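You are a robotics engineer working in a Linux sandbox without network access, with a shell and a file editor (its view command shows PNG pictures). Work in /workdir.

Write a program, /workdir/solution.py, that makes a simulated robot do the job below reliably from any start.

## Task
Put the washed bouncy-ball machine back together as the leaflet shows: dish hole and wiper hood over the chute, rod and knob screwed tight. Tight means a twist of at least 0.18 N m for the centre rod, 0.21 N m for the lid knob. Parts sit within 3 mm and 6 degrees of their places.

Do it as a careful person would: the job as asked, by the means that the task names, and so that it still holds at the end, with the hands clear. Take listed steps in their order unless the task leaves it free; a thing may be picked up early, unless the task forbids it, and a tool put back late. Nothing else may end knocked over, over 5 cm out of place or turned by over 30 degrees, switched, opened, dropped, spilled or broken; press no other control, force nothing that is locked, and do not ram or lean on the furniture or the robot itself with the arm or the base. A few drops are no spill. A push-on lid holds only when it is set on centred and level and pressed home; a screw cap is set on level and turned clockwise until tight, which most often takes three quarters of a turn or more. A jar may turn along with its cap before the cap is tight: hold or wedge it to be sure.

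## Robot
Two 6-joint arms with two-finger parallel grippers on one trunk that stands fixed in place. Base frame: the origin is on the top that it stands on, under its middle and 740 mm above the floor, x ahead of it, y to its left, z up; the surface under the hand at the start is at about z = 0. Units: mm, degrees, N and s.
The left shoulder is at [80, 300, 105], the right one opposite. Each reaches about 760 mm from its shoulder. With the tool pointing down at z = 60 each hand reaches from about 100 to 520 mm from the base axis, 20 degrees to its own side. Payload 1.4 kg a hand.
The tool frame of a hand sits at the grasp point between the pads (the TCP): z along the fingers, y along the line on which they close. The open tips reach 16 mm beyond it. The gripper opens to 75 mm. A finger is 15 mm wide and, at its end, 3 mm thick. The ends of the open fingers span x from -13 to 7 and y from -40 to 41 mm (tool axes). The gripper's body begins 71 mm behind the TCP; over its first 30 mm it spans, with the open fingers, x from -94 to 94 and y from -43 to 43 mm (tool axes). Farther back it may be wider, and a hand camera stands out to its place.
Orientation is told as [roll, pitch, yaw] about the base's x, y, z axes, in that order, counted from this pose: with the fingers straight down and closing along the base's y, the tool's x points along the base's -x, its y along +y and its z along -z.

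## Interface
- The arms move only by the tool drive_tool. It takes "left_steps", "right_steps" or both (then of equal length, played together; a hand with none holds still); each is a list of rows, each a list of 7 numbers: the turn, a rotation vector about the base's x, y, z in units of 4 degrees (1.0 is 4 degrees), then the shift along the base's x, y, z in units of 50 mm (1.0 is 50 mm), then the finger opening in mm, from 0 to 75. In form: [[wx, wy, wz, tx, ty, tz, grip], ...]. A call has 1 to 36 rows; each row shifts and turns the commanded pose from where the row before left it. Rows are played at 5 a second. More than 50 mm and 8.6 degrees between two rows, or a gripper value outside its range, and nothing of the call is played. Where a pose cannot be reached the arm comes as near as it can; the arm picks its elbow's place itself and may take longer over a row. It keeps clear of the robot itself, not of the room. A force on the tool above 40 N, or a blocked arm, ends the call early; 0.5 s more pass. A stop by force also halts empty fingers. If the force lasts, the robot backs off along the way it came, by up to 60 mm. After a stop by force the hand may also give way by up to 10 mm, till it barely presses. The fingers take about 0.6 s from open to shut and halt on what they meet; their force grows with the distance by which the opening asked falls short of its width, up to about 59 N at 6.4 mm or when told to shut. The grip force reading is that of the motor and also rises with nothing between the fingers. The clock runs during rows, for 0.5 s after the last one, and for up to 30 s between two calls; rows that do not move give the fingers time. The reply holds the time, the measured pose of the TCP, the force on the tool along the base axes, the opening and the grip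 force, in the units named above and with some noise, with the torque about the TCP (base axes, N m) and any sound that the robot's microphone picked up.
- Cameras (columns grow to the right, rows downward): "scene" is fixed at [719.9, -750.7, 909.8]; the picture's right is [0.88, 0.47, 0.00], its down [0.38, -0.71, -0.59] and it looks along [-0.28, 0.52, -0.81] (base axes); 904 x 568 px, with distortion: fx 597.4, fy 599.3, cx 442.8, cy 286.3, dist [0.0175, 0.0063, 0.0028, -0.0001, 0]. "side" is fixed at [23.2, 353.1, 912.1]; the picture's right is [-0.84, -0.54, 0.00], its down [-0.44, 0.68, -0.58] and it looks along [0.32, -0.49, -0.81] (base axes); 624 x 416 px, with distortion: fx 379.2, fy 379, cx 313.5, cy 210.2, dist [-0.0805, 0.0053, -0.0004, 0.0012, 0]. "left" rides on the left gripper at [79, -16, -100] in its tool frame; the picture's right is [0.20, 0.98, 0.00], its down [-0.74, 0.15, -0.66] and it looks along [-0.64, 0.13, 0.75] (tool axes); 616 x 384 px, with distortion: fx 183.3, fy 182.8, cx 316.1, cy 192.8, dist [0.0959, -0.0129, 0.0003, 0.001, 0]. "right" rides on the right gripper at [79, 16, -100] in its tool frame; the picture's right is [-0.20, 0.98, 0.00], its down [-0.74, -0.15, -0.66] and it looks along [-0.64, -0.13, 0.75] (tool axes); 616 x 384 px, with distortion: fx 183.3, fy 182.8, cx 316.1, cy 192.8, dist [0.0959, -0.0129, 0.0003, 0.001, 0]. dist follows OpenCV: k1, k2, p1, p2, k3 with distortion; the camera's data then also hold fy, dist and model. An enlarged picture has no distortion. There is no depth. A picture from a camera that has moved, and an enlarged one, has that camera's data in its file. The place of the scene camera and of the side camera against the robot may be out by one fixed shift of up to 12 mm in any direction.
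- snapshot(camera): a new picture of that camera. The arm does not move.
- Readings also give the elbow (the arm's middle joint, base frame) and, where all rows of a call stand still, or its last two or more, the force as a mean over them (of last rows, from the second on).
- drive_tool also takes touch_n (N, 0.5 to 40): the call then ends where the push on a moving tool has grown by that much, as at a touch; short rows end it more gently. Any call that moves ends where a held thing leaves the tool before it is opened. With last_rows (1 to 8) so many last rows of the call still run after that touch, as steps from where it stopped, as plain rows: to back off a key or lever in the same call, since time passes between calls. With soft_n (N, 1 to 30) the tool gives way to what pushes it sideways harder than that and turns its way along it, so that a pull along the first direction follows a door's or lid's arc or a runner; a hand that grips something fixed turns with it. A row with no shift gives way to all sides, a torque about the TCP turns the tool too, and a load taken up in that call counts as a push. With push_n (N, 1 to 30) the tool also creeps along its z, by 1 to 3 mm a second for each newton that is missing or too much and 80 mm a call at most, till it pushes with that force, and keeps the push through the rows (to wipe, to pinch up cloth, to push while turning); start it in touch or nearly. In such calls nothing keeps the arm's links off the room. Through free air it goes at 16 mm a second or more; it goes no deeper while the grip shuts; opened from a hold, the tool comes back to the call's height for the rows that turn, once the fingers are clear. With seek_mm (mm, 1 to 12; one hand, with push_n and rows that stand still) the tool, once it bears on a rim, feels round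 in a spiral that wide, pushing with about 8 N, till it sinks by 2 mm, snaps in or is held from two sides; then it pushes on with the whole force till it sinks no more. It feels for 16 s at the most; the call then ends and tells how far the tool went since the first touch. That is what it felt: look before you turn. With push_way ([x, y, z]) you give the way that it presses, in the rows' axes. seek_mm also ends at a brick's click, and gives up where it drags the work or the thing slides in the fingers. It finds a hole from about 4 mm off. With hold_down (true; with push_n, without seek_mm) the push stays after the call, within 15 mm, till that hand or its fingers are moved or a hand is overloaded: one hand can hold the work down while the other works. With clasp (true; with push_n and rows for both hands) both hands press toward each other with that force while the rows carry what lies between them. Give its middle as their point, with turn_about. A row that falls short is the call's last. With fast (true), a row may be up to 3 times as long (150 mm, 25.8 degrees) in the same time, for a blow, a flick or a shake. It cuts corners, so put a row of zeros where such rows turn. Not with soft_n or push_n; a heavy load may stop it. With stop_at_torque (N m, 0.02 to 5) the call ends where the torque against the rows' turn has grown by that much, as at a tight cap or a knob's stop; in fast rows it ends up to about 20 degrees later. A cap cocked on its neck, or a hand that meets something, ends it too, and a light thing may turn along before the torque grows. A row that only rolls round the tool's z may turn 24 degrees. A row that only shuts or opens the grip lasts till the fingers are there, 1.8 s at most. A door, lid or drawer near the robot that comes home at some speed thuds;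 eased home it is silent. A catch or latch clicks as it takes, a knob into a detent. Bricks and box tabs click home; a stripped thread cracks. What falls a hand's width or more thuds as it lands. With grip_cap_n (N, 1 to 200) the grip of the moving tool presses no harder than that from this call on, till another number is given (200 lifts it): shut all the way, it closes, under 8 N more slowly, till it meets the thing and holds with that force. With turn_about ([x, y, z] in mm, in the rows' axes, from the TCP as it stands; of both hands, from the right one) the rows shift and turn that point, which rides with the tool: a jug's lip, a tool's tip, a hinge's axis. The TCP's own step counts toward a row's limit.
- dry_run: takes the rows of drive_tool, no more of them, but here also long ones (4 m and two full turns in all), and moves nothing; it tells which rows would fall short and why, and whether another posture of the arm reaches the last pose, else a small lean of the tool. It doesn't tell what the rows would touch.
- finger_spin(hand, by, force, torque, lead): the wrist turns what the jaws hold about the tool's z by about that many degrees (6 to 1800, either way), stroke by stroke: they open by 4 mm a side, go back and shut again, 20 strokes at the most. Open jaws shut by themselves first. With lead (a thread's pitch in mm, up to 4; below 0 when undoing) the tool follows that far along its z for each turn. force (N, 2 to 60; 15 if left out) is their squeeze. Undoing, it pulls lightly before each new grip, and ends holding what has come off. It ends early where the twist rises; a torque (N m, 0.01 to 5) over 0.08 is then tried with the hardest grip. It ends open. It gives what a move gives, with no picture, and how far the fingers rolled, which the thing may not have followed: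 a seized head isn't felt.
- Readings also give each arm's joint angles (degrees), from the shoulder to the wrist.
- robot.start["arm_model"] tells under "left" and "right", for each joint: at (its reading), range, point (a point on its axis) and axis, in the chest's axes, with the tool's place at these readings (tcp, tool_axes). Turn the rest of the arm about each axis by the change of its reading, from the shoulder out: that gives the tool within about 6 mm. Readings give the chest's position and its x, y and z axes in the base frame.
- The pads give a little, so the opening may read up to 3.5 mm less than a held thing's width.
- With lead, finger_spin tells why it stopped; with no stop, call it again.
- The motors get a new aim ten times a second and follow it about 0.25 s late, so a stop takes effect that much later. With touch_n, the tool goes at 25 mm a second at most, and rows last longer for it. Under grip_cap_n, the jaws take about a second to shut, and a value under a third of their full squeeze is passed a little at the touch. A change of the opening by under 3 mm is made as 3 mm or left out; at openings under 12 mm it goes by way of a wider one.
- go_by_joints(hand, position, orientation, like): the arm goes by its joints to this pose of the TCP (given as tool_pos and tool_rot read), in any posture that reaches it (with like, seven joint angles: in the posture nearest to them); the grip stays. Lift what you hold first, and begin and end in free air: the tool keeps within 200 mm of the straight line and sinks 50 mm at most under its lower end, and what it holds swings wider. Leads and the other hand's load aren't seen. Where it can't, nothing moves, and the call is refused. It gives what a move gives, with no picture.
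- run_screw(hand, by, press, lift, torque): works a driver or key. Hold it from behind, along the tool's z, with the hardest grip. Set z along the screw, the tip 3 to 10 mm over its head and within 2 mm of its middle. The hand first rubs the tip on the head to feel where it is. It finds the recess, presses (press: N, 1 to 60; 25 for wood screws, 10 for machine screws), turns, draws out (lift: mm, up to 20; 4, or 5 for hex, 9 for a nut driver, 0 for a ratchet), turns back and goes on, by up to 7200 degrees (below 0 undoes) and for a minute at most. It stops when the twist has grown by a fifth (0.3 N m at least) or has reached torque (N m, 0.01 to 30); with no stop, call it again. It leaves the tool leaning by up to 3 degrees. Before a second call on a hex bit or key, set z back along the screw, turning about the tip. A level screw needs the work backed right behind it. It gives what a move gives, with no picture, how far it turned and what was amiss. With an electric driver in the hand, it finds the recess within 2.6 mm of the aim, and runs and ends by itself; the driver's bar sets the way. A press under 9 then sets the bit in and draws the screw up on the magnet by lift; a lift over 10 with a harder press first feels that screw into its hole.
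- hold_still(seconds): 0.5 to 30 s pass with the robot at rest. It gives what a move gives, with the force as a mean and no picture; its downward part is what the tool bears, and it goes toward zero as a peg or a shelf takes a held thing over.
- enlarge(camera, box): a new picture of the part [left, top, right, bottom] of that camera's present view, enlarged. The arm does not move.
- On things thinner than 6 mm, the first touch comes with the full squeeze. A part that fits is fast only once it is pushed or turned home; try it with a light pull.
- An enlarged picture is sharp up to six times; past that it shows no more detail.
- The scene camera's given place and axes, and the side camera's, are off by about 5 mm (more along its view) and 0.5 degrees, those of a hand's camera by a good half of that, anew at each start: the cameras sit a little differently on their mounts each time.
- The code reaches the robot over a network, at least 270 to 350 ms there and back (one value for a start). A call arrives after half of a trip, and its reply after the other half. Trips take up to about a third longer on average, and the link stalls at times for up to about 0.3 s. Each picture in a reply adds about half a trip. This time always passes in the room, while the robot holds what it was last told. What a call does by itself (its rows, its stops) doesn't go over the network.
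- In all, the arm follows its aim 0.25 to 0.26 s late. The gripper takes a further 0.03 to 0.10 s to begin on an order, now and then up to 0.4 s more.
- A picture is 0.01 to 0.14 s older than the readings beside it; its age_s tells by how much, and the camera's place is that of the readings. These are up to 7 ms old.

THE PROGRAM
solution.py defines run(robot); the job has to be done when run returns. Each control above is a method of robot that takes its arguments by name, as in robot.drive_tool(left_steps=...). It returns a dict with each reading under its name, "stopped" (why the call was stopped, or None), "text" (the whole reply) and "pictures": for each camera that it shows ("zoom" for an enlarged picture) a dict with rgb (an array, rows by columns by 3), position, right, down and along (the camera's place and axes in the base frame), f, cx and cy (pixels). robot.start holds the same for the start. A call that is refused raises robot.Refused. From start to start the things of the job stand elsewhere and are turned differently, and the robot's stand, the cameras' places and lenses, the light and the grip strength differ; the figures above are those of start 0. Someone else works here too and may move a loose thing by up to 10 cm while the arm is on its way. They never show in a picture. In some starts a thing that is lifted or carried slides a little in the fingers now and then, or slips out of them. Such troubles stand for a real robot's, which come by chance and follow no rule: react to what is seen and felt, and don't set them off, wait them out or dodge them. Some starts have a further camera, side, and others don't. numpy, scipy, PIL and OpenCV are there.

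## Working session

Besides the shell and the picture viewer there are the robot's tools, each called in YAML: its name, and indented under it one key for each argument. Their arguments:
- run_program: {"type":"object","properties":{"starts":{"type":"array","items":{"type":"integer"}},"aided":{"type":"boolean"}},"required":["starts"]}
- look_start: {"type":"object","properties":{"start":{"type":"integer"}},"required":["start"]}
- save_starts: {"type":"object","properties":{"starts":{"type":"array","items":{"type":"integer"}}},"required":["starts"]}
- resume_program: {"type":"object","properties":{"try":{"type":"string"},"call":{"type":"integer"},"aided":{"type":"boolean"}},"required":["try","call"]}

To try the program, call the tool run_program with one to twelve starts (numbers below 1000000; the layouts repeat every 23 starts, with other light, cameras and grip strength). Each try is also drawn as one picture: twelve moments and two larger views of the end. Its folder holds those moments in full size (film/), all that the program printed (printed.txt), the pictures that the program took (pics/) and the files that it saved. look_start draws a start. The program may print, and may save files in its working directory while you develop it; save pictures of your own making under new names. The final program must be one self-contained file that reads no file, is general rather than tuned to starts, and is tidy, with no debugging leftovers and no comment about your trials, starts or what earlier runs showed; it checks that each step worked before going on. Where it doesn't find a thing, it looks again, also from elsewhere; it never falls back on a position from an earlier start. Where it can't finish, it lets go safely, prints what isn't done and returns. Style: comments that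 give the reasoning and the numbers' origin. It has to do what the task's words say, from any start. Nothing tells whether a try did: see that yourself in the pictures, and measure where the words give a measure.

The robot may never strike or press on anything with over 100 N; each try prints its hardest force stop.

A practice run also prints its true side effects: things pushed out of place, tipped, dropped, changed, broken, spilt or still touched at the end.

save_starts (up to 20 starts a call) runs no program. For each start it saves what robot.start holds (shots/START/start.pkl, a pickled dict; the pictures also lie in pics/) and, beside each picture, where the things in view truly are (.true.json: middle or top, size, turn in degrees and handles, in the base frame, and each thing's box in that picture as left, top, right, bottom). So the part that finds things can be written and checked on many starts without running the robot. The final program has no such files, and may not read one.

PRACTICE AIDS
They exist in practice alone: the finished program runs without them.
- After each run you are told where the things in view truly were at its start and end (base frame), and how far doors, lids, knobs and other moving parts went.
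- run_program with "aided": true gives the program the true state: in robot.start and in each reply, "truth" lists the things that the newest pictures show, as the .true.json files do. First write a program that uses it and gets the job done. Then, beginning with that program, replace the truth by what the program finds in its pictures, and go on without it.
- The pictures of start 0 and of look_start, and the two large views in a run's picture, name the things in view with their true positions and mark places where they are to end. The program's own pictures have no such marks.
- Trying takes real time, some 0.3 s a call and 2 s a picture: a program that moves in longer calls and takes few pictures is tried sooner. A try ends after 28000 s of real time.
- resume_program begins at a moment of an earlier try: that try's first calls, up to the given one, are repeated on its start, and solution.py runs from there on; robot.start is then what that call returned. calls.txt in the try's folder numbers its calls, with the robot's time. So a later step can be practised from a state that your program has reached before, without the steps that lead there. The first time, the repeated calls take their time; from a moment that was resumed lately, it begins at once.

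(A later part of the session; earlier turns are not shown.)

```bash
cd /workdir; cat src/k_job.py
```

```text
# ---------------------------------------------------------------- the job

DETOUR = 4  # setting a part down on the way counts as much as a few awkward grasps
HOP = 7  # mm; a short step sticks in the joints' friction, but a hop and a slow descent don't
EASY = 22  # what all the carries cost at the least


class Stuck(Trouble):
    """There is no way to do a step from where things stand."""


class Job(Finder):
    def __init__(self, robot):
        super().__init__(robot)
        self.shunned = {}  # extra cost of grasps that have failed
        self.tight = []  # the screws that are done
        self.turned = {name: 0.0 for name, part in PARTS.items() if part.tight}  # degrees by which the hand has turned each screw
        self.rehearsed = None  # where the foot stood when it was last found good enough
        self.doubted = set()  # the parts that have been sought afresh for want of a grasp

    # ---- planning

    def stand(self, part, T, things, **way):
        space = functools.lru_cache(None)(lambda side, opening: Space(self.belief.linkage(side), things, opening))
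        return Stand(part, T, {side: self.belief.linkage(side) for side in SIDES}, space, **way)

    def seat_stand(self, part, foot, things):
        return self.stand(part, foot @ part.seat, things, lift=part.over, sweep=FIRST_TURN if part.tight else 0, opening="loose")

    def lift_for(self, part):
        """How far a part has to go straight up from where it is to come free."""
        at = self.belief.pose(part.name, "foot")[:3, 3] - part.seat[:3, 3]
        top = part.over - at[2] if norm(at[:2]) < 40 else LIFT - apply(self.belief.pose(part.name), part.shape.corners)[:, 2].min()
        return max(top, 5.0)

    def grasp_costs(self, part):
        return {side: np.array([g.cost + self.shunned.get((part.name, side, i), 0) for i, g in enumerate(part.grasps)])
                for side in SIDES}

    def take_off(self, part, things):
        """Where a part stands (None if it is in the hand), and what each grasp has cost once it is lifted."""
        own = self.grasp_costs(part)
        if self.held:
            return None, {side: np.where((np.arange(len(own[side])) == self.held.g) & self.holds(side), own[side], np.inf)
                          for side in SIDES}
        here = self.stand(part, self.belief.pose(part.name), things, lift=self.lift_for(part))
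        return here, {side: own[side] + cost for side, cost in here.costs().items()}

    def plan(self, part):
        """The next carry: to the seat, or first to a spot on the table from where that is easier."""
        things = self.things([part.name])
        here, before = self.take_off(part, things)
        seat = self.seat_stand(part, self.belief.pose("foot"), things)
        best, end = seat.choose(before), seat
        limit = best[0] - DETOUR if best else np.inf
        if limit > 0:
            own, ways = self.grasp_costs(part), []
            after = {side: own[side] + cost for side, cost in seat.costs().items()}
            for cost, T in self.free_spots(part, things):
                spot = self.stand(part, T, things)
                bound = sum(min((c[side] + spot.least(side)).min() for side in SIDES) for c in (before, after))
                ways.append((cost + bound, cost, spot))
            for bound, cost, spot in sorted(ways, key=first)[:120]:
                if bound >= limit - 0.3:
                    break
                there = spot.choose(before, limit - cost)
                onward = there and spot.choose(after, limit - cost - there[0])
                if onward:
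                    limit = cost + there[0] + onward[0]
                    best, end = (limit + DETOUR, *there[1:]), spot
        if best is None:
            raise Stuck("no grasp reaches both the %s and its seat" % part.name)
        return Leg(part, *best, here and here.place(*best[1:]), end.place(*best[1:]), None if end is seat else end.T)

    def done(self, part):
        return part.name in (self.tight if part.tight else self.machine)

    def to_come(self):
        return [part for part in PARTS.values() if part.name not in self.machine]

    def twin(self):
        """A copy with empty hands, on which things can be thought elsewhere."""
        twin = copy.copy(self)
        twin.belief, twin.machine, twin.held = self.belief.copy(), list(self.machine), None
        return twin

    def rehearse(self, foot, limit=np.inf):
        """What the carries to come would cost with the foot at that pose, played through on a copy up to a limit."""
        twin, total = self.twin(), 0.0
        twin.belief.value["foot"] = foot
        for part in self.to_come():
            try:
                total += 0 if lies(twin.belief.pose(part.name)) else twin.plan(part).cost
            except Stuck:
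                total += 100
            if total > limit:
                break
            twin.belief.add(part.name, raised(part.seat, -part.thread), np.eye(6), "foot")
            twin.machine.append(part.name)
        return total

    def plan_foot(self):
        """A carry of the foot to where its seats are much easier to reach, or None."""
        part, limit = PARTS["foot"], self.rehearse(self.belief.pose("foot")) - 3 * DETOUR
        if limit < EASY:
            return None
        things, ways, best = self.things(self.machine), [], None
        here, before = self.take_off(part, self.things(["foot"]))
        for cost, T in self.free_spots(part, things):
            spot = self.stand(part, T, things)
            there = spot.choose(before)
            if there:
                cost += there[0] + norm(T[:3, 3] - here.T[:3, 3]) / 100
                # The seats beside the post and the highest one are the hard ones.
                for hard in (PARTS["globe"], PARTS["chute"], PARTS["mechanism"]):
                    way = self.seat_stand(hard, T, {**things, "foot": (part.shape, T, 0)}).choose(self.grasp_costs(hard))
                    cost += way[0] if way else 30
                ways.append((cost, Leg(part, *there, here.place(*there[1:]), spot.place(*there[1:]), T)))
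        level = lambda leg: Space(self.belief.linkage(leg.side), things, leg.grasp.width,
                                  load=(part.shape, inv(leg.grasp.T))).level_way(here.T, leg.spot) is not None
        for leg in itertools.islice(filter(level, (leg for _, leg in sorted(ways, key=first))), 6):
            cost = leg.cost + self.rehearse(leg.spot, limit - leg.cost)
            if cost < limit:
                limit, best = cost, leg
        return best

    def plan_screw(self, part):
        """The grip for turning a screw, and the longest stroke that it allows. On a thin shaft the pads would slip."""
        thick = np.array([g.width > 20 for g in part.grasps])
        own = {side: np.where(thick, cost, np.inf) for side, cost in self.grasp_costs(part).items()}
        T, ways = raised(self.belief.pose("foot") @ part.seat, -part.thread), []
        for sweep in (120, 90, 65, 45, 30):
            stand = self.stand(part, T, self.things([part.name]), lift=part.thread + HOP, sweep=sweep)
            best = stand.choose(own)
            if best:
                ways.append((best[0] + 200 / sweep, Leg(part, *best, stand.place(*best[1:]), sweep=sweep)))
        if not ways:
            raise Stuck("no grip can turn the " + part.name)
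        return min(ways, key=first)[1]

    def plan_spot(self, part, stance, onward=None, zones={}):
        """The easiest carry to a free spot in that stance, where one of the onward grasps must be possible; or None."""
        things, best = self.things(self.group(part.name)), None
        here, before = self.take_off(part, things)
        for cost, T in self.free_spots(part, {**things, **zones}, stance):
            spot, cost = self.stand(part, T, things), cost + norm((T - self.belief.pose(part.name))[:2, 3]) / 200
            there = spot.choose(before, best.cost - cost if best else np.inf)
            cost += (spot.choose(onward) or [np.inf])[0] if there and onward else 0
            if there and cost + there[0] < (best.cost if best else np.inf):
                best = Leg(part, cost + there[0], *there[1:], here and here.place(*there[1:]), spot.place(*there[1:]), T)
        return best

    def plan_aside(self):
        """The easiest way to set down what is in the hand."""
        for stance in stances(self.held.name):
            leg = self.plan_spot(self.held.part, stance)
            if leg:
                return leg
        raise Stuck("no room to set down the " + self.held.name)

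    def plan_raising(self, part):
        """A part that has fallen over is stood up; where no hand can tilt it so, it is first laid another way round."""
        T = self.belief.pose(part.name)
        steep = np.array([0 if 20 <= g.lean <= 60 else np.inf for g in part.grasps])
        leg = self.plan_spot(part, np.eye(4)) or self.plan_spot(
            part, shifted(T, -middle_of(part.name, T)), {side: own + steep for side, own in self.grasp_costs(part).items()})
        if leg is None:
            raise Stuck("no grasp can stand the %s up" % part.name)
        return leg

    def plan_step(self, part):
        if part.name in self.machine:
            return self.plan_screw(part)
        return self.plan_raising(part) if not self.held and lies(self.belief.pose(part.name)) else self.plan(part)

    def plan_clearing(self, part):
        """A carry that takes a neighbour out of the way of a part or of its seat, or None."""
        ends, twin = [middle_of(n, self.belief.pose(n)) for n in (part.name, "foot")], self.twin()
        apart = lambda other: min(norm(middle_of(other.name, self.belief.pose(other.name)) - X) for X in ends)
        for other in sorted(set(self.to_come()) - {part}, key=apart):
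            twin.forget(other.name)
            with contextlib.suppress(Stuck):
                twin.plan_step(part)
                for radius in (220, 160, 100):  # a leaning hand with its wrist needs up to 220 mm
                    leg = self.plan_spot(other, np.eye(4), zones={i: (pillar(radius, 10), pose(p=X), 0) for i, X in enumerate(ends)})
                    if leg:
                        return leg
        return None

    def next_leg(self):
        """What to do next, in the leaflet's order; None when all is done."""
        part = next((part for part in PARTS.values() if not self.done(part)), None)
        if self.held and self.held.part is not part:
            return self.plan_aside()
        foot = self.belief.pose("foot")
        # With the body on it, the machine is too heavy for a hand.
        if not self.held and "body" not in self.machine and (self.rehearsed is None or norm(twist_to(self.rehearsed, foot)) > 20):
            leg = self.plan_foot()
            if leg:
                return leg
            self.rehearsed = foot
        try:
            return part and self.plan_step(part)
        except Stuck:
            leg = self.plan_aside() if self.held else self.plan_clearing(part)
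            if leg:
                return leg
            if part.name in self.machine or part.name in self.doubted:
                raise
        # It may only seem to stand so badly.
        self.doubted.add(part.name)
        self.forget(part.name)
        self.find(None, part.name)
        return self.next_leg()

    def free_spots(self, part, things, stance=np.eye(4)):
        """(cost, pose) of places to set a part down: between where things stood, so surely on the table."""
        grid = np.stack(np.meshgrid(np.arange(-12, 700, 12), np.arange(-588, 589, 12), [10.0]), -1)
        room = 80 - self.table.distance(grid)
        for shape, T, pad in {**FIXTURES, **things}.values():
            room = np.minimum(room, Hull(apply(T, shape.corners) * [1, 1, 100] - 100 * UP).distance(grid) - pad)
        corners = apply(stance, part.shape.corners)
        rim = corners[ConvexHull(corners[:, :2]).vertices]
        rim = np.vstack([rim + t * (np.roll(rim, 1, 0) - rim) for t in np.arange(0, 1, 4 / max(len(rim) * 0.5, 16))])
        within_reach = (np.abs(grid - [340, 0, 0]) < [222, 450, 20]).all(-1)
        X, spots = grid[within_reach & (self.table.distance(grid) < 0) & (room > -corners[:, :2].min(0).max())] * [1, 1, 0], []
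        for yaw in range(0, whole_turn(part.name, stance), 30) if len(X) else ():
            under = (X[:, None] + np.vstack([[0, 0, 0], apply(flat(0, 0, 0, yaw), rim)]) - grid[0, 0, 0])[..., :2] / 12
            gap = cv2.remap(np.float32(room[..., 0]), np.float32(under), None, cv2.INTER_LINEAR).min(1)
            while gap.max() > 8:
                i = gap.argmax()
                spots.append((max(0, 30 - gap[i]) / 15, flat(*X[i], yaw) @ stance))
                gap[np.linalg.norm(X - X[i], axis=1) < 60] = 0
        return spots

    # ---- picking up and setting down

    def line_up(self, side, goal, look, within, slack=2):
        """Looks and corrects till the tool is at goal(), within that many mm and degrees, and slack more in height."""
        for attempt in range(6):
            look()
            miss = twist_to(self.belief.pose(side), goal())
            if max(norm(miss[:3]), norm(miss[3:5]), abs(miss[5]) - slack) < within + 0.35 * attempt:
                return
            self.glide(side, raised(goal(), HOP), goal(), pace=4)
        raise Trouble("the %s hand can't be lined up" % side)

    def pick(self, leg):
        part, name, side, grasp = leg.part, leg.name, leg.side, leg.grasp
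        tool = lambda share: raised(self.belief.pose(name) @ leg.take @ grasp.off(share), share * headroom(self.belief.pose(name)))

        def look():
            view = self.photo(side, self.around([name], side))
            if self.see(view, [name])[name] is False or self.misjudged(view, name):
                raise Trouble("the %s doesn't stand as it seemed to" % name)

        self.grip[side] = grasp.wide
        self.approach(side, lambda: tool(1), name)
        self.line_up(side, lambda: tool(1), look, 2.0)
        self.glide(side, tool(0), pace=5)
        self.line_up(side, lambda: tool(0), look, 1.6)
        self.set_grip(side, 0)
        if not grasp.width - 4.5 < self.width(side) < grasp.width + 2.5:
            self.set_grip(side, grasp.wide)
            raise Trouble("missed the " + name)
        self.held, way, lift = leg, [self.belief.pose(side)], self.lift_for(part)
        self.belief.add(name, inv(grasp.T), np.diag(np.square([1.5, 2.5, 2.5, 1.5, 0.6, 1.5])), side)
        # A part that was pushed right up to one of the robot's pillars is drawn clear of it first.
        for _, T, _ in FIXTURES.values():
            X = (apply(self.belief.pose(name), part.shape.pts) - T[:3, 3]) * [1, 1, 0]
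            short = PILLAR + 6 - np.linalg.norm(X, axis=1).min()
            if short > 0:
                way.append(shifted(way[0], short * unit(X.mean(0)) + 3 * UP))
        self.glide(side, *way, raised(way[-1], lift))
        self.look(side, [name])

    def let_go(self, opening):
        """Hands the part's weight over to what it stands on, so that the hand doesn't spring up, and opens."""
        side, self.held = self.held.side, None
        self.glide(side, self.belief.pose(side), free=False)
        self.set_grip(side, opening)

    def withdraw(self, leg):
        self.glide(leg.side, self.belief.pose(leg.side) @ inv(leg.grasp.T) @ leg.grasp.off(1), pace=6)

    def put_down(self, leg):
        name, side = leg.name, leg.side
        tool = lambda h: raised(leg.spot, h) @ leg.put @ inv(self.belief.value[name])
        # The foot is so heavy that it would swing in the fingers if it were tilted on the way.
        level = self.space(side, self.width(side)).level_way(self.belief.pose(name), leg.spot) if name == "foot" else None
        if level is None:
            self.approach(side, lambda: tool(LIFT), None)
        elif self.move(side, [level]):
            raise Trouble("the %s hand was stopped with the foot" % side)
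        self.look(side, [name])
        self.glide(side, tool(LIFT), tool(14))
        self.lower(leg, tool, 14, -12)
        T = twisted(leg.spot @ leg.put, twist_to(leg.spot @ leg.put, self.belief.pose(name)) * [0, 0, 1, 1, 1, 0])
        self.let_go(leg.grasp.wide)
        self.belief.add(name, T, spread(0.03, 3, 5, 0.1) + ROCKING * lies(T))
        self.withdraw(leg)
        self.look(side, self.group(name))

    # ---- putting in

    def height(self, leg, tool):
        """How far the held part is above where tool(0) would put it."""
        part = self.belief.value[leg.name]
        return ((self.belief.pose(leg.side) - tool(0)) @ part)[2, 3]

    def lower(self, leg, tool, start, end):
        """Goes down in short steps, since a soft wrist slides off what it is pressed on. Tells if it got there."""
        for h in np.linspace(start, end, int(np.ceil((start - end) / 4.5)) + 1)[1:]:
            self.move(leg.side, [self.joints(leg.side, np.array([tool(h + 2), tool(h)]))], free=False)
            if self.height(leg, tool) > h + 5:
                return False
        return True

    def sway(self, leg, T, radius, sink):
        """Circles round the tool pose T, pressing straight down just so hard that a free part would sink that far."""
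        side, part = leg.side, self.belief.value[leg.name]
        q = self.joints(side, T)
        soft = ((self.aim_for(side, q) - self.aim_for(side, q, 1.0)) @ part)[2, 3]
        t = np.arange(1, 25) / 24
        size, a = np.sin(np.pi * t), 6 * np.pi * t
        way = [twisted(T, s * np.array([0, 0, 1.5 * np.sin(0.6 * b), radius * np.cos(b), radius * np.sin(b), 0]), (T @ part)[:3, 3])
               for s, b in zip(size, a)]
        self.move(side, [[q, q], self.joints(side, np.array(way))], free=False, press=min(sink / soft, leg.part.weight + 4))

    def watch(self, leg, h, slip):
        """A look at the held part and the machine, either of which may have slipped by about that much."""
        belief, name = self.belief, leg.name
        belief.blur(name, spread(slip, slip, 0.7 * slip, 0.7 * slip))
        belief.blur("foot", spread(0.05, slip, slip, 0.05))
        seat = belief.pose("foot") @ leg.part.seat
        X = np.vstack([self.around([name], leg.side), apply(seat, leg.part.shape.corners),
                       *(seat[:3, 3] + d for d in np.vstack([np.eye(3), -np.eye(3)]) * 45)])
        view = self.photo(leg.side, X)
        there = self.see(view, [name] + self.machine)
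        if there["foot"] is False or there[name] is False:
            raise Trouble("lost sight of the " + (name if there["foot"] else "machine"))
        if slip >= 1 and name in ("dish", "wheel"):
            self.check_roll(view, name, [name])

    def insert(self, leg):
        part, name, side = leg.part, leg.name, leg.side
        aside = np.zeros(3)
        seat = lambda h: self.belief.pose("foot") @ shifted(part.seat, aside + UP * h) @ leg.put
        tool = lambda h: seat(h) @ inv(self.belief.value[name])
        self.approach(side, lambda: tool(part.over), "foot")
        self.watch(leg, part.over, 1.0)
        self.glide(side, tool(part.over))
        # The look may be a millimetre out each time, so further attempts aim a little to each side.
        for aside[:2] in (0, 0), (0, 0), (1.3, 0), (0, 1.3), (-1.3, 0), (0, -1.3):
            h = part.gates[0] + 5
            self.glide(side, tool(h + HOP), tool(h), pace=6)
            self.line_up(side, lambda: tool(h), lambda: self.watch(leg, h, 0.3), 0.7)
            for goal in [gate + 5 for gate in part.gates[1:]] + [-3]:
                while not self.lower(leg, tool, h, goal) and self.height(leg, tool) > 2:
                    h = self.height(leg, tool)
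                    self.sway(leg, tool(h), 4.5, 7)
                    if self.height(leg, tool) > h - 2:
                        break
                    h = self.height(leg, tool)
                h = self.height(leg, tool)
                if h > goal + 6:
                    break
                if goal < 0:
                    self.sway(leg, tool(max(h, 0)), 1.5, 14)
                self.watch(leg, h, 0.6)
            if self.seated(part):
                return
            self.glide(side, raised(self.belief.pose(side), 6), tool(part.gates[0] + 14), pace=5, free=False)
            self.watch(leg, h, 1.5)
        raise Trouble("the %s doesn't go in" % name)

    def swing(self, side, T, axis, start, end, **options):
        """Turns the tool pose T clockwise about an upright axis, from one angle to the other."""
        angles = start + (end - start) * ease(int(abs(end - start) / 4) + 3)
        return self.move(side, [self.joints(side, np.array([twisted(T, np.r_[-a * UP, 0, 0, 0], axis) for a in angles]))],
                         free=False, **options)

    def release(self, leg):
        part, name, side = leg.part, leg.name, leg.side
        if part.tight:
            self.swing(side, self.belief.pose(side), self.belief.pose(name)[:3, 3], 0, FIRST_TURN, press=part.weight + 1)
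            self.turned[name] = FIRST_TURN
        self.belief.attach(name, "foot")
        self.let_go(leg.grasp.loose)
        self.belief.blur(name, spread(1.2, 1.5, 0.8, 1))
        self.machine.append(name)
        self.withdraw(leg)
        self.rise(side, name)
        for camera in itertools.islice((camera for camera in self.vantages(side) if self.in_sight(camera, [name]) > 0.25), 3):
            view = self.photo(camera, self.around(self.machine, camera))
            if self.see(view, self.machine)[name]:
                if name == "wheel":
                    self.check_roll(view, name, self.machine)
                if self.seated(part):
                    return
        self.machine.remove(name)
        self.belief.attach(name, None)
        raise Trouble("the %s didn't stay in its place" % name)

    def check_roll(self, view, name, names):
        """A round part may have rolled in the fingers unseen, which only its holes or corners tell."""
        fits = []
        for yaw in range(-45, 46, 15):
            guess = self.belief.copy()
            guess.value[name] = guess.value[name] @ flat(0, 0, 0, yaw)
            guess.blur(name, spread(0.1, 6, 0.1, 0.1))
            trial, scores, _ = self.judge(guess, view, names)
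            fits.append((scores.get(name, 0) + 0.04 * (yaw == 0), trial))
        belief = max(fits, key=first)[1]
        if abs(yaw_of(inv(self.belief.value[name]) @ belief.value[name])) > 2:
            self.belief = belief

    # ---- screwing

    def stroke(self, side, T, axis, sweep, step, idle=0.0):
        """Turns clockwise from T in steps. The twist (N m) after each, less what the joints' friction reads."""
        marks, width, twists = np.linspace(0, sweep, -(-sweep // step) + 1), self.width(side), []
        for start, end in zip(marks, marks[1:]):
            # From about 0.7 N m on, the whole machine would turn on the table.
            stopped = self.swing(side, T, axis, start, end, stop_at_torque=0.6)
            if stopped:
                # After a stop the arm has let up, so the reading tells nothing.
                return twists + [0.6] * 4 * ("torque" in stopped)
            wrench = self.wrench(side)
            twists.append(wrench[2] + np.cross(T[:3, 3] - axis, wrench[3:])[2] / 1000 - idle)
            # Pads that slide round a tight screw walk off it by and by.
            if self.width(side) < width - 1.2 or sum(np.array(twists) > 0.1) >= 4:
                break
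        return twists

    def swing_back(self, side, T, axis):
        """Takes the open hand back round the axis to T, by a hop, since it would sag on a level way."""
        angle = yaw_of(self.belief.pose(side) @ inv(T))
        way = [twisted(T, np.r_[UP * angle * (1 - t), UP * HOP * min(1, 3 * t)], axis) for t in ease(int(abs(angle) / 4) + 3)]
        down = [raised(T, HOP * (1 - t)) for t in ease(5)]
        if self.move(side, [self.joints(side, np.array(poses)) for poses in (way, down)]):
            raise Trouble("the %s hand was stopped beside the screw" % side)

    def tighten(self, leg):
        """Turns a screw down with the hardest grip, till it stands and the pads slide round it."""
        part, name, side, grasp, sweep = leg.part, leg.name, leg.side, leg.grasp, leg.sweep
        left = lambda: max(self.belief.value[name][2, 3] - part.seat[2, 3] + part.thread, 0)
        axis = lambda: apply(self.belief.pose("foot"), [*self.belief.value[name][:2, 3], part.seat[2, 3] - part.thread + left()])
        upright = self.belief.pose("foot")[:3, :3]
        tool = lambda share=0: pose(upright, axis()) @ leg.take @ grasp.off(share)

        def look():
            # The screw goes down, and it shakes the parts under it in their play.
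            self.belief.blur(name, spread(0.05, 0, 0.05, 0.4))
            for under in self.machine[-3:-1]:
                self.belief.blur(under, spread(0.15, 0.3, 0.25, 0.1))
            self.belief.blur("foot", spread(0.02, 0.5, 0.3, 0.02))
            if self.look(side, self.machine, axis() + 70 * np.vstack([np.eye(3), -np.eye(3)]))["foot"] is False:
                raise Trouble("lost sight of the machine")

        self.grip[side] = grasp.wide
        self.approach(side, lambda: tool(1), "foot")
        self.line_up(side, lambda: tool(1), look, 2.0)
        self.glide(side, tool(), pace=5)
        self.line_up(side, tool, look, 1.5, slack=0)
        idle, twists = np.mean(self.stroke(side, tool(), axis(), sweep, 15) or 0), []
        if abs(idle) > 0.2:
            raise Trouble("the open %s hand can't turn freely round the %s" % (side, name))
        for _ in range(0, int(360 * (part.thread / PITCH + 5)), min(sweep, 60)):
            self.swing_back(side, tool(), axis())
            self.line_up(side, tool, look, 1.5, slack=0)
            self.set_grip(side, 0)
            if abs(self.width(side) - grasp.width) > 4:
                raise Trouble("missed the " + name)
            # In the thread's last turn the twist is read more often.
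            last = self.turned[name] > 360 * (part.thread / PITCH - 1) or left() < 0.5
            twists += self.stroke(side, tool(), axis(), sweep, 15 if last else 60, idle)
            self.turned[name] += yaw_of(tool() @ inv(self.belief.pose(side)))
            self.set_grip(side, grasp.wide)
            # The readings scatter, and at rest they fall short of the twist in the move; a free run reads 0.04.
            recent = np.sort(twists[-16:])
            if (self.turned[name] > 360 * (part.thread / PITCH + 0.5) and len(recent) == 16
                    and recent[3] > 0.6 * part.tight and recent[-3] > part.tight):
                print("The %s holds a twist of %.2f N m." % (name, recent[-3]))
                self.tight.append(name)
                self.swing_back(side, tool(), axis())
                return self.withdraw(leg)
        raise Trouble("the %s doesn't get tight" % name)

    # ---- the steps, and what to do after a mishap

    def back_out(self, leg):
        """Takes the hand, with its load if it still has one, away from what it was working on."""
        name, side = leg.name, leg.side
        if self.held and self.width(side) < max(0.7, leg.grasp.width - 5):
            self.held = None
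            self.forget(name)
        if self.held:
            self.glide(side, raised(self.belief.pose(side), self.lift_for(leg.part)), pace=5, free=False)
        else:
            if self.grip[side] == 0:
                self.set_grip(side, leg.grasp.loose)
            if self.space(side, self.grip[side]).gap(self.belief.q[side]) < 15:
                self.withdraw(leg)

    def recover(self, leg):
        name, side = leg.name, leg.side
        self.shunned[name, side, leg.g] = self.shunned.get((name, side, leg.g), 0) + 2
        for step in (lambda: self.back_out(leg), lambda: self.rise(side)):
            with contextlib.suppress(Trouble):
                step()
        if self.held:
            self.jolt(self.belief, name, 2)
            self.look(side, [name])
        elif name not in self.machine and not (name in self.belief.shapes and self.confirm(side, name)):
            self.find(side, name)
        if "foot" not in self.belief.shapes or self.belief.parent["foot"] is None and self.confirm(side, "foot") is False:
            self.find(side, "foot")

    def carry_out(self, leg):
        self.park(SIDES[leg.side == "left"])
        if leg.sweep:
            return self.tighten(leg)
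        if not self.held:
            self.pick(leg)
        self.held = leg
        if leg.spot is not None:
            return self.put_down(leg)
        self.insert(leg)
        self.release(leg)

    def assemble(self):
        mishaps = dict.fromkeys(PARTS, 0)
        for leg in iter(self.next_leg, None):
            try:
                self.carry_out(leg)
                mishaps[leg.name] += 0.5  # so that setting down and picking up can't go on for ever
            except Moved:
                mishaps[leg.name] += 0.5
            except Trouble:
                mishaps[leg.name] += 1
                self.recover(leg)
            if mishaps[leg.name] > 10:
                raise Trouble("the %s doesn't get to its place" % leg.name)

    def clear_off(self):
        """Sets down what is still in the hand, and takes both hands away."""
        for _ in range(3):
            with contextlib.suppress(Trouble):
                if self.held:
                    self.carry_out(self.plan_aside())
        for side in SIDES:
            with contextlib.suppress(Trouble):
                self.park(side)


def run(robot):
    job = Job(robot)
    try:
        job.survey()
        job.assemble()
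    except Trouble as trouble:
        print("Stopped:", trouble)
    job.clear_off()
    undone = [part.name for part in PARTS.values() if not job.done(part)]
    print("Not done: " + ", ".join(undone) if undone else "The machine is together, with rod and knob tight.")
```

```bash
cd /workdir; cat src/j_room.py; cat src/d_parts.py
```

```text
# ---------------------------------------------------------------- looking and moving about

SEEN, SURE = 0.43, 0.75  # share of edges found: chance gives up to about 0.4, a true fit 0.5 to 0.95
SHIFT = 100  # mm by which someone may move a thing


PARKED, PEERING = (-25, 68, 80), (-15, 82, 84)  # shoulder, elbow and wrist: out of the way, and looking at the table


def folded(side, outward=55, roll=0, bends=PARKED):
    """An arm folded up high over its base, turned that far toward its own side."""
    sign = 1.0 if side == "left" else -1.0
    return np.array([sign * outward, *bends, 0, sign * roll])


class Scout(Rig):
    def __init__(self, robot):
        super().__init__(robot)
        self.machine = ["foot"]
        self.table = box(0, 800, -700, 700, -100, 100)  # till the things on it are known

    def group(self, name):
        """The things that move with this one."""
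        return list(self.machine) if name in self.machine else [name]

    def envelope(self, name):
        """Corners of the hull round a thing and all that moves with it, in its own frame."""
        X = np.vstack([SHAPES[name].corners] + [apply(self.belief.value[n], SHAPES[n].corners) for n in self.group(name)[1:]])
        return X[ConvexHull(X).vertices]

    def loose(self):
        """What stands on the table; the foot stands for all that is on it."""
        return [n for n in self.belief.shapes if self.belief.parent[n] is None]

    def seated(self, part):
        """Is it within the task's 3 mm and 6 degrees? Sideways the look is rough, but a part can only
        be down this far inside its guides, and they leave it less than 2 mm of play."""
        T = self.belief.pose(part.name, "foot")
        miss = (T - part.seat)[:3, 3]
        return (norm(miss[:2]) < 5 and abs(miss[2]) < 2.2 and tilt_of(T) < 3.5
                and (part.fold == ROUND or abs(wrap(yaw_of(T), 360 / part.fold)) < 4.5))

    def note_table(self):
        """Whatever lies between the things and the robot's bases is surely table."""
        X = np.vstack([apply(self.belief.pose(n), SHAPES[n].corners) for n in self.loose()] + list(BASE.values()))
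        self.table = Hull([(x, y, z) for x, y, _ in X for z in (-100, 100)])

    def around(self, names, camera):
        """Points round these things, as far out as they may be off."""
        belief = self.belief
        doubt = max(np.sqrt(np.trace(belief.cov(n, camera + " eye")[3:, 3:])) for n in names)
        X = np.vstack([apply(belief.pose(n), belief.shapes[n].corners) for n in names])
        return np.vstack([X + d for d in np.vstack([np.eye(3), -np.eye(3)]) * (3 + 2 * doubt)])

    def judge(self, belief, view, names, wide=True):
        """The belief fitted to a picture, the share of each thing's edges that the picture bears out, and
        a merit for choosing between two fits, in which a bold outline counts for more than a faint seam."""
        trial, sights = belief.fitted(view, names, wide)
        scores, merits = {}, {}
        for name in names:
            # The machine is judged as a whole, since most of its parts show little.
            mine = [s for s in sights if s.thing in (self.group(name) if name == "foot" else [name])]
            count = sum(len(s.pts) for s in mine)
            if count > 25:
                # Glass shows only some of its edges, by chance as well as in a true fit.
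                scores[name] = sum(len(s.pts) * s.match for s in mine) / count * (1.4 if belief.shapes[name].clear else 1)
                merits[name] = scores[name] + sum(len(s.pts) * s.bold for s in mine) / count
        return trial, scores, merits

    def refit(self, view, names):
        """The wide search may be drawn to a shadow, so after a poor fit things are also fitted from where they are."""
        wide = self.judge(self.belief, view, names)
        if min(wide[1].values(), default=1) > SURE:
            return wide
        near = self.judge(self.belief, view, names, wide=False)
        return near if sum(near[2].get(n, 0) - merit for n, merit in wide[2].items()) > 0.05 else wide

    def jolt(self, belief, name, size=1):
        """Allows for a slide between the pads, or for a nudge on the table."""
        side = belief.parent[name]
        R = axes_of(belief.pose(side))
        belief.blur(name, size ** 2 * (R @ np.diag(np.square([1, 5, 2, 7, 0.3, 7])) @ R.T if side else spread(0.03, 4, 4, 0.1)))

    def forget(self, name):
        self.belief.attach(name, None)
        self.belief.shapes.pop(name, None)

    def see(self, view, names, keep=True):
        """Fits things to a picture. Those that it doesn't bear out are left as they were.

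        Tells for each whether it is there, or None where too little of it is in sight.
        """
        for name in set(names) - set(SIDES):
            self.belief.blur(name, spread(0.03, 0.08, 0.08, 0.03))
        trial, scores, merits = self.refit(view, names)
        parent = self.belief.parent
        weak = [n for n in scores if n in PARTS and (parent[n] in SIDES or parent[n] is None and scores[n] < SURE)]
        if weak and keep:
            shaken = self.belief.copy()
            for name in weak:
                self.jolt(shaken, name)
            _, second, better = self.judge(shaken, view, names)
            weak = [n for n in weak if second.get(n, 0) > SEEN and better[n] > merits[n] + 0.1]
            for name in weak:
                self.jolt(self.belief, name)
            if weak:
                trial, scores, _ = self.judge(self.belief, view, names)
        there = {n: bool(scores[n] > SEEN) if n in scores else None for n in names}
        if keep:
            right = [n for n in names if there[n] and not (n in self.machine and there.get("foot") is False)]
            if right:
                self.belief = trial if False not in there.values() else self.refit(view, right)[0]
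        return there

    def look(self, camera, names, X=None):
        return self.see(self.photo(camera, self.around(names, camera) if X is None else X), names)

    def cameras(self, side=None):
        """This hand's camera first, then the fixed ones; a parked hand looks away from the work."""
        cameras = [camera for camera in self.lenses if camera not in SIDES or not self.parked(camera)]
        return sorted(cameras, key=lambda camera: (camera != side, camera in SIDES))

    def in_sight(self, camera, names):
        """The share of these things that a camera could see now."""
        return self.belief.in_view(self.masked(View(camera + " eye", self.lenses[camera])), names)

    def space(self, side, opening, zones={}):
        """The room for an arm and its load."""
        belief, mate = self.belief, SIDES[side == "left"]
        load = (self.held.part.shape, belief.value[self.held.name]) if self.holds(side) else None
        return Space(belief.linkage(side), {**self.things(), **zones}, opening, arm_balls(mate, self.frames(mate)), load)

    def things(self, without=()):
        belief = self.belief
        without = (*SIDES, *without, *(m for n in belief.shapes if belief.parent[n] in SIDES for m in self.group(n)))
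        things = {n: (shape, belief.pose(n), 0 if n in self.machine else 2 if n in PARTS else 4)
                  for n, shape in belief.shapes.items() if n not in without}
        if "leaflet" in things:
            things["wall"] = (WALL, belief.pose("leaflet"), 0)
        return things

    def wary_space(self, side):
        """The room that is left wherever a part may have been moved to meanwhile."""
        zones = {}
        for name in set(self.loose()) & set(PARTS):
            T = flat(*self.belief.pose(name)[:2, 3])
            X = apply(inv(T) @ self.belief.pose(name), self.envelope(name))
            zones[name + " zone"] = (pillar(round(np.hypot(*X[:, :2].T).max() + SHIFT, -1), round(X[:, 2].max(), -1)), T, -10)
        if not set(PARTS) <= set(self.belief.shapes):
            zones["unknown zone"] = (pillar(1000, SHAPES["foot"].high[2]), np.eye(4), 0)
        return self.space(side, self.grip[side] or self.width(side), zones)

    def travel(self, side, q, wary=False):
        if np.abs(q - self.belief.q[side]).max() < 1:
            return
        near = self.space(side, self.grip[side] or self.width(side))
        for space, keep in [(self.wary_space(side), 20)] * wary + [(near, 25), (near, 10)]:
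            corners = space.route(self.belief.q[side], q, self.rng, keep)
            if corners is not None:
                stopped = self.follow(side, corners)
                if stopped:
                    raise Trouble("the %s arm was stopped on its way: %s" % (side, stopped))
                return
        raise Trouble("no free way for the %s arm" % side)

    def above(self, side, T, target=None):
        """Joint angles of a safe pose over T, if possible with the target well inside the hand's picture."""
        out = unit((T[:3, 3] - BASE[side]) * [1, 1, 0])
        # High up, the arm can only point outward.
        moves = np.array([(up, lean, back) for up in range(0, 320, 20) for lean in range(-40, 61, 10)
                          for back in range(-80, 241, 40)], float)
        poses = np.array([twisted(T, np.r_[np.cross(out, UP) * lean, UP * up - out * back]) for up, lean, back in moves])
        cost = np.abs(moves) @ [1, 2, 1.2]
        if target is not None:
            eyes = poses @ self.belief.value[side + " eye"]
            x = np.einsum("nij,ni->nj", eyes[:, :3, :3], target - eyes[:, :3, 3])
            cost += 15 * np.maximum(0, np.degrees(np.arctan2(np.abs(x[:, :2]), x[:, 2:])) - [45, 32]).sum(1)
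        q, room = self.belief.linkage(side).joints(poses[np.argsort(cost)])
        space, q = self.wary_space(side), q[room > 6]
        for i in range(0, len(q), 30):
            free = np.flatnonzero(space.gap(q[i:i + 30]) > 22)
            if len(free):
                return q[i + free[0]]
        return None

    def rise(self, side, name=None):
        q = self.above(side, self.belief.pose(side), name and self.belief.pose(name)[:3, 3])
        if q is not None:
            self.travel(side, q)

    def wake(self):
        """Nothing is known of the table yet, so the hands first go straight up, above all but the leaflet."""
        for side in SIDES:
            T = self.belief.pose(side)
            out = unit((T[:3, 3] - BASE[side]) * [1, 1, 0])
            self.glide(side, twisted(T, np.r_[np.cross(out, UP) * 35, UP * (250 - T[2, 3])]), pace=15)
            self.follow(side, [self.belief.q[side], folded(side)])

    def parked(self, side):
        return np.abs(self.belief.q[side] - folded(side)).max() < 5

    def park(self, side):
        if not self.parked(side):
            self.rise(side)
            self.travel(side, folded(side), wary=True)


# ---------------------------------------------------------------- the machine's parts
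# Sizes in mm, measured by fitting these outlines to enlarged pictures. Every part has its
# origin on the post's axis or in its own middle, level with its underside, and its front at -y.

def both(make):
    return [make(1), make(-1)]


def make_foot():
    # The plate's edges are rounded, so they show 0.6 mm inside its 140 x 156 x 12.
    solids = [box(-69.4, 69.4, -85.4, 69.4, 0.6, 11.4)]
    for sx in (1, -1):  # four tapered pegs, which go inside the body's corners
        solids += both(lambda sy: Hull([(sx * x, sy * y, z) for z, ends in (
            (12, (40.1, 52.1)), (18, (40.1, 52.1)), (24, (42.6, 49.6))) for x in ends for y in ends]))
    fence = lambda at, out, top: [(at, 12), (at + 3 * out, 12), (at + 3 * out, top), (at + 2.1 * out, top)]
    solids += both(lambda s: prism("y", fence(28.6 * s, s, 19), 11.4, 46.6))  # the cup's frame
    solids += both(lambda s: prism("x", fence(29 + 14.6 * s, s, 19), -31.6, 31.6))
    solids += both(lambda s: prism("y", fence(19.6 * s, s, 19), -48, -16))  # the chute's rails and stops
    solids += both(lambda s: prism("x", fence(-44.6 + 32.5 * s, s, 19), -16, 16))
    return Shape(solids + make_post().solids)


def make_post():
    square = ((4.5, 141.5), (4.5, 149.4), (3.4, 153))
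    return Shape([Lathe([(0, 12), (7, 12), (7, 139.8), (6.3, 141.5), (0, 141.5)]),
                  Hull([(x * w, y * w, z) for x in (1, -1) for y in (1, -1) for w, z in square]),
                  Lathe([(0, 153), (3, 153), (3, 163), (1.8, 164), (0, 164)])])


def make_cup():
    # Its walls meet in seams, which would pass for the outline of a cup that is farther off.
    x, y = 27.95, 13.9
    seams = [line(*ends) for s in (1, -1) for ends in (
        [(-x, s * y, 3), (x, s * y, 3)], [(s * x, -y, 3), (s * x, y, 3)],
        [(25.15, s * y, 3), (25.15, s * y, 35.8)], [(-25.15, s * y, 3), (-25.15, s * y, 35.8)])]
    return Shape(both(lambda s: box(x * s, 25.15 * s, -y, y, 0, 35.8)) + both(lambda s: box(-x, x, y * s, 11.1 * s, 0, 35.8))
                 + [box(-x, x, -y, y, 0, 3)], seams)


def make_chute():
    cheek = [(-32, 0), (32, 0), (32, 33), (-12.1, 33), (-32, 17.2)]
    return Shape(both(lambda s: prism("x", cheek, 19 * s, 16 * s))
                 + [prism("x", [(-32, 0), (32, 0), (32, 22), (-32, 3.2)], -16, 16), box(-16, 16, -32, -29.5, 0, 16.8)])


def make_body():
    a, b = 56, 52.6
    slot = lambda s: [(a * s, 43.8), (26 * s, 43.8), (26 * s, 95), (28 * s, 100), (a * s, 100)]
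    door = lambda s: [(a * s, 43.8), (20.2 * s, 43.8), (20.2 * s, 4), (22.2 * s, 0), (a * s, 0)]
    return Shape(both(lambda s: box(a * s, b * s, -a, a, 0, 100))
                 + [box(-a, a, b, a, 0, 100), box(-30, 30, -a, -b, 36, 43.8)]
                 + both(lambda s: prism("y", slot(s), -a, -b)) + both(lambda s: prism("y", door(s), -a, -b)))


def make_mechanism():
    back = [(5.3, 0), (7.5, 0), (7.5, 53.9), (3.4, 53.9), (3.4, 5)]
    return Shape([box(-31, 31, -4.6, -1.1, 0, 53.9), box(-25.4, 25.4, -1.1, 3.4, 0.5, 53.9), prism("x", back, -31, 31),
                  box(-19.2, 19.2, -18.7, -13.8, 23, 30.6), box(-13.7, 13.7, -4.66, -4.6, 45.8, 49.6)]
                 + both(lambda s: box(16.1 * s, 24.9 * s, 7.5, 20, 0, 43.5)))


def make_dish():
    wall = [(52.4, 10.8), (61.5, 10.8), (61.5, 38), (59.2, 38), (58.5, 33), (58.5, 23.5), (52.4, 23.5)]
    return Shape([box(-62, 62, -62, 62, 7.3, 10.8), box(-51, 51, -51, 51, 0, 7.3), Lathe(wall)],
                 [ring(7.5, 10.8), ring(14.4, 10.8, (0, -33))])


def make_wheel():
    return Shape([Lathe([(7.4, 0), (51.3, 0), (51.3, 12.1), (14, 12.1), (14, 23.8), (7.4, 23.8)])],
                 [ring(14.3, 12.1, at) for at in ((33, 0), (0, 33), (-33, 0))])


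def make_wiper():
    hood = [(x * s, y) for s in (1, -1) for x, y in ((13, -13), (22, -20), (22, -44.2), (11.8, -49.2))]
    return Shape(both(lambda s: box(13 * s, 4.8 * s, -13, 13, 11, 23)) + both(lambda s: box(-13, 13, 13 * s, 4.8 * s, 11, 23))
                 + [prism("z", hood, 11, 13.8), box(-7.9, 7.9, 13, 40, 11, 13.8), box(-1.9, 1.9, 20, 39, 0, 11)]
                 + both(lambda s: box(18 * s, 22 * s, -43, -21, 0, 11)))


@functools.lru_cache(None)
def make_fingers(width):
    """Both fingers in the tool's frame. Sections: z, front x, back x, inner y, outer y."""
    cuts = ((16, 6.9, -3, -0.37, 2.97), (7, 7.1, -12, 0, 4.5), (-11.4, 7.35, -28.3, 0.71, 7.58),
            (-36, 7.47, -49.9, 2.4, 17.7), (-71, 7.5, -90, 3, 30))
    corners = lambda cuts, s: [(x, s * (y + width / 2), z) for z, *ends in cuts for x in ends[:2] for y in ends[2:]]
    shape = Shape([Hull(corners(part, s)) for part in (cuts[:3], cuts[2:]) for s in (1, -1)])
    exact = shape.pts[:, 2] > -34  # farther back the outline is only good enough to tell what it hides
    shape.pts, shape.tan = shape.pts[exact], shape.tan[exact]
    return shape


SHAPES = {
    "foot": make_foot(), "cup": make_cup(), "chute": make_chute(), "body": make_body(),
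    "mechanism": make_mechanism(), "dish": make_dish(), "wheel": make_wheel(), "wiper": make_wiper(),
    "rod": Shape([Lathe([(0, 0), (12.87, 0), (12.87, 16), (3.97, 19.3), (3.97, 113), (2.9, 115), (0, 115)])]),
    "globe": Shape([Lathe([(54.3, 0), (56.9, 0), (56.9, 100), (54.3, 100)])], clear=True),
    "lid": Shape([Lathe([(4.5, 0), (61.5, 0), (61.5, 9.5), (18, 19), (18, 30.7), (16.5, 32), (4.5, 32)])]),
    "knob": Shape([Lathe([(0, 0), (11, 0), (11, 3.8), (14.7, 3.8), (15.75, 5.1), (15.75, 17), (13.9, 19.2), (0, 19.2)])]),
    # Things to keep clear of. The leaflet is an A3 card that leans back by 30 degrees.
    "leaflet": Shape([prism("x", [(-96.9, 1.8), (-96, 1.3), (51.5, 259.4), (50.6, 259.9)], -210.4, 210.4)]),
    "jar": Shape([Lathe([(0, 0), (44.5, 0), (44.5, 110), (46.7, 110), (46.7, 121.6), (0, 121.6)])]),
}
WALL = Shape([box(-1500, 1500, 115, 400, 0, 900)])  # in the leaflet's frame: it stands at the back of the table
```

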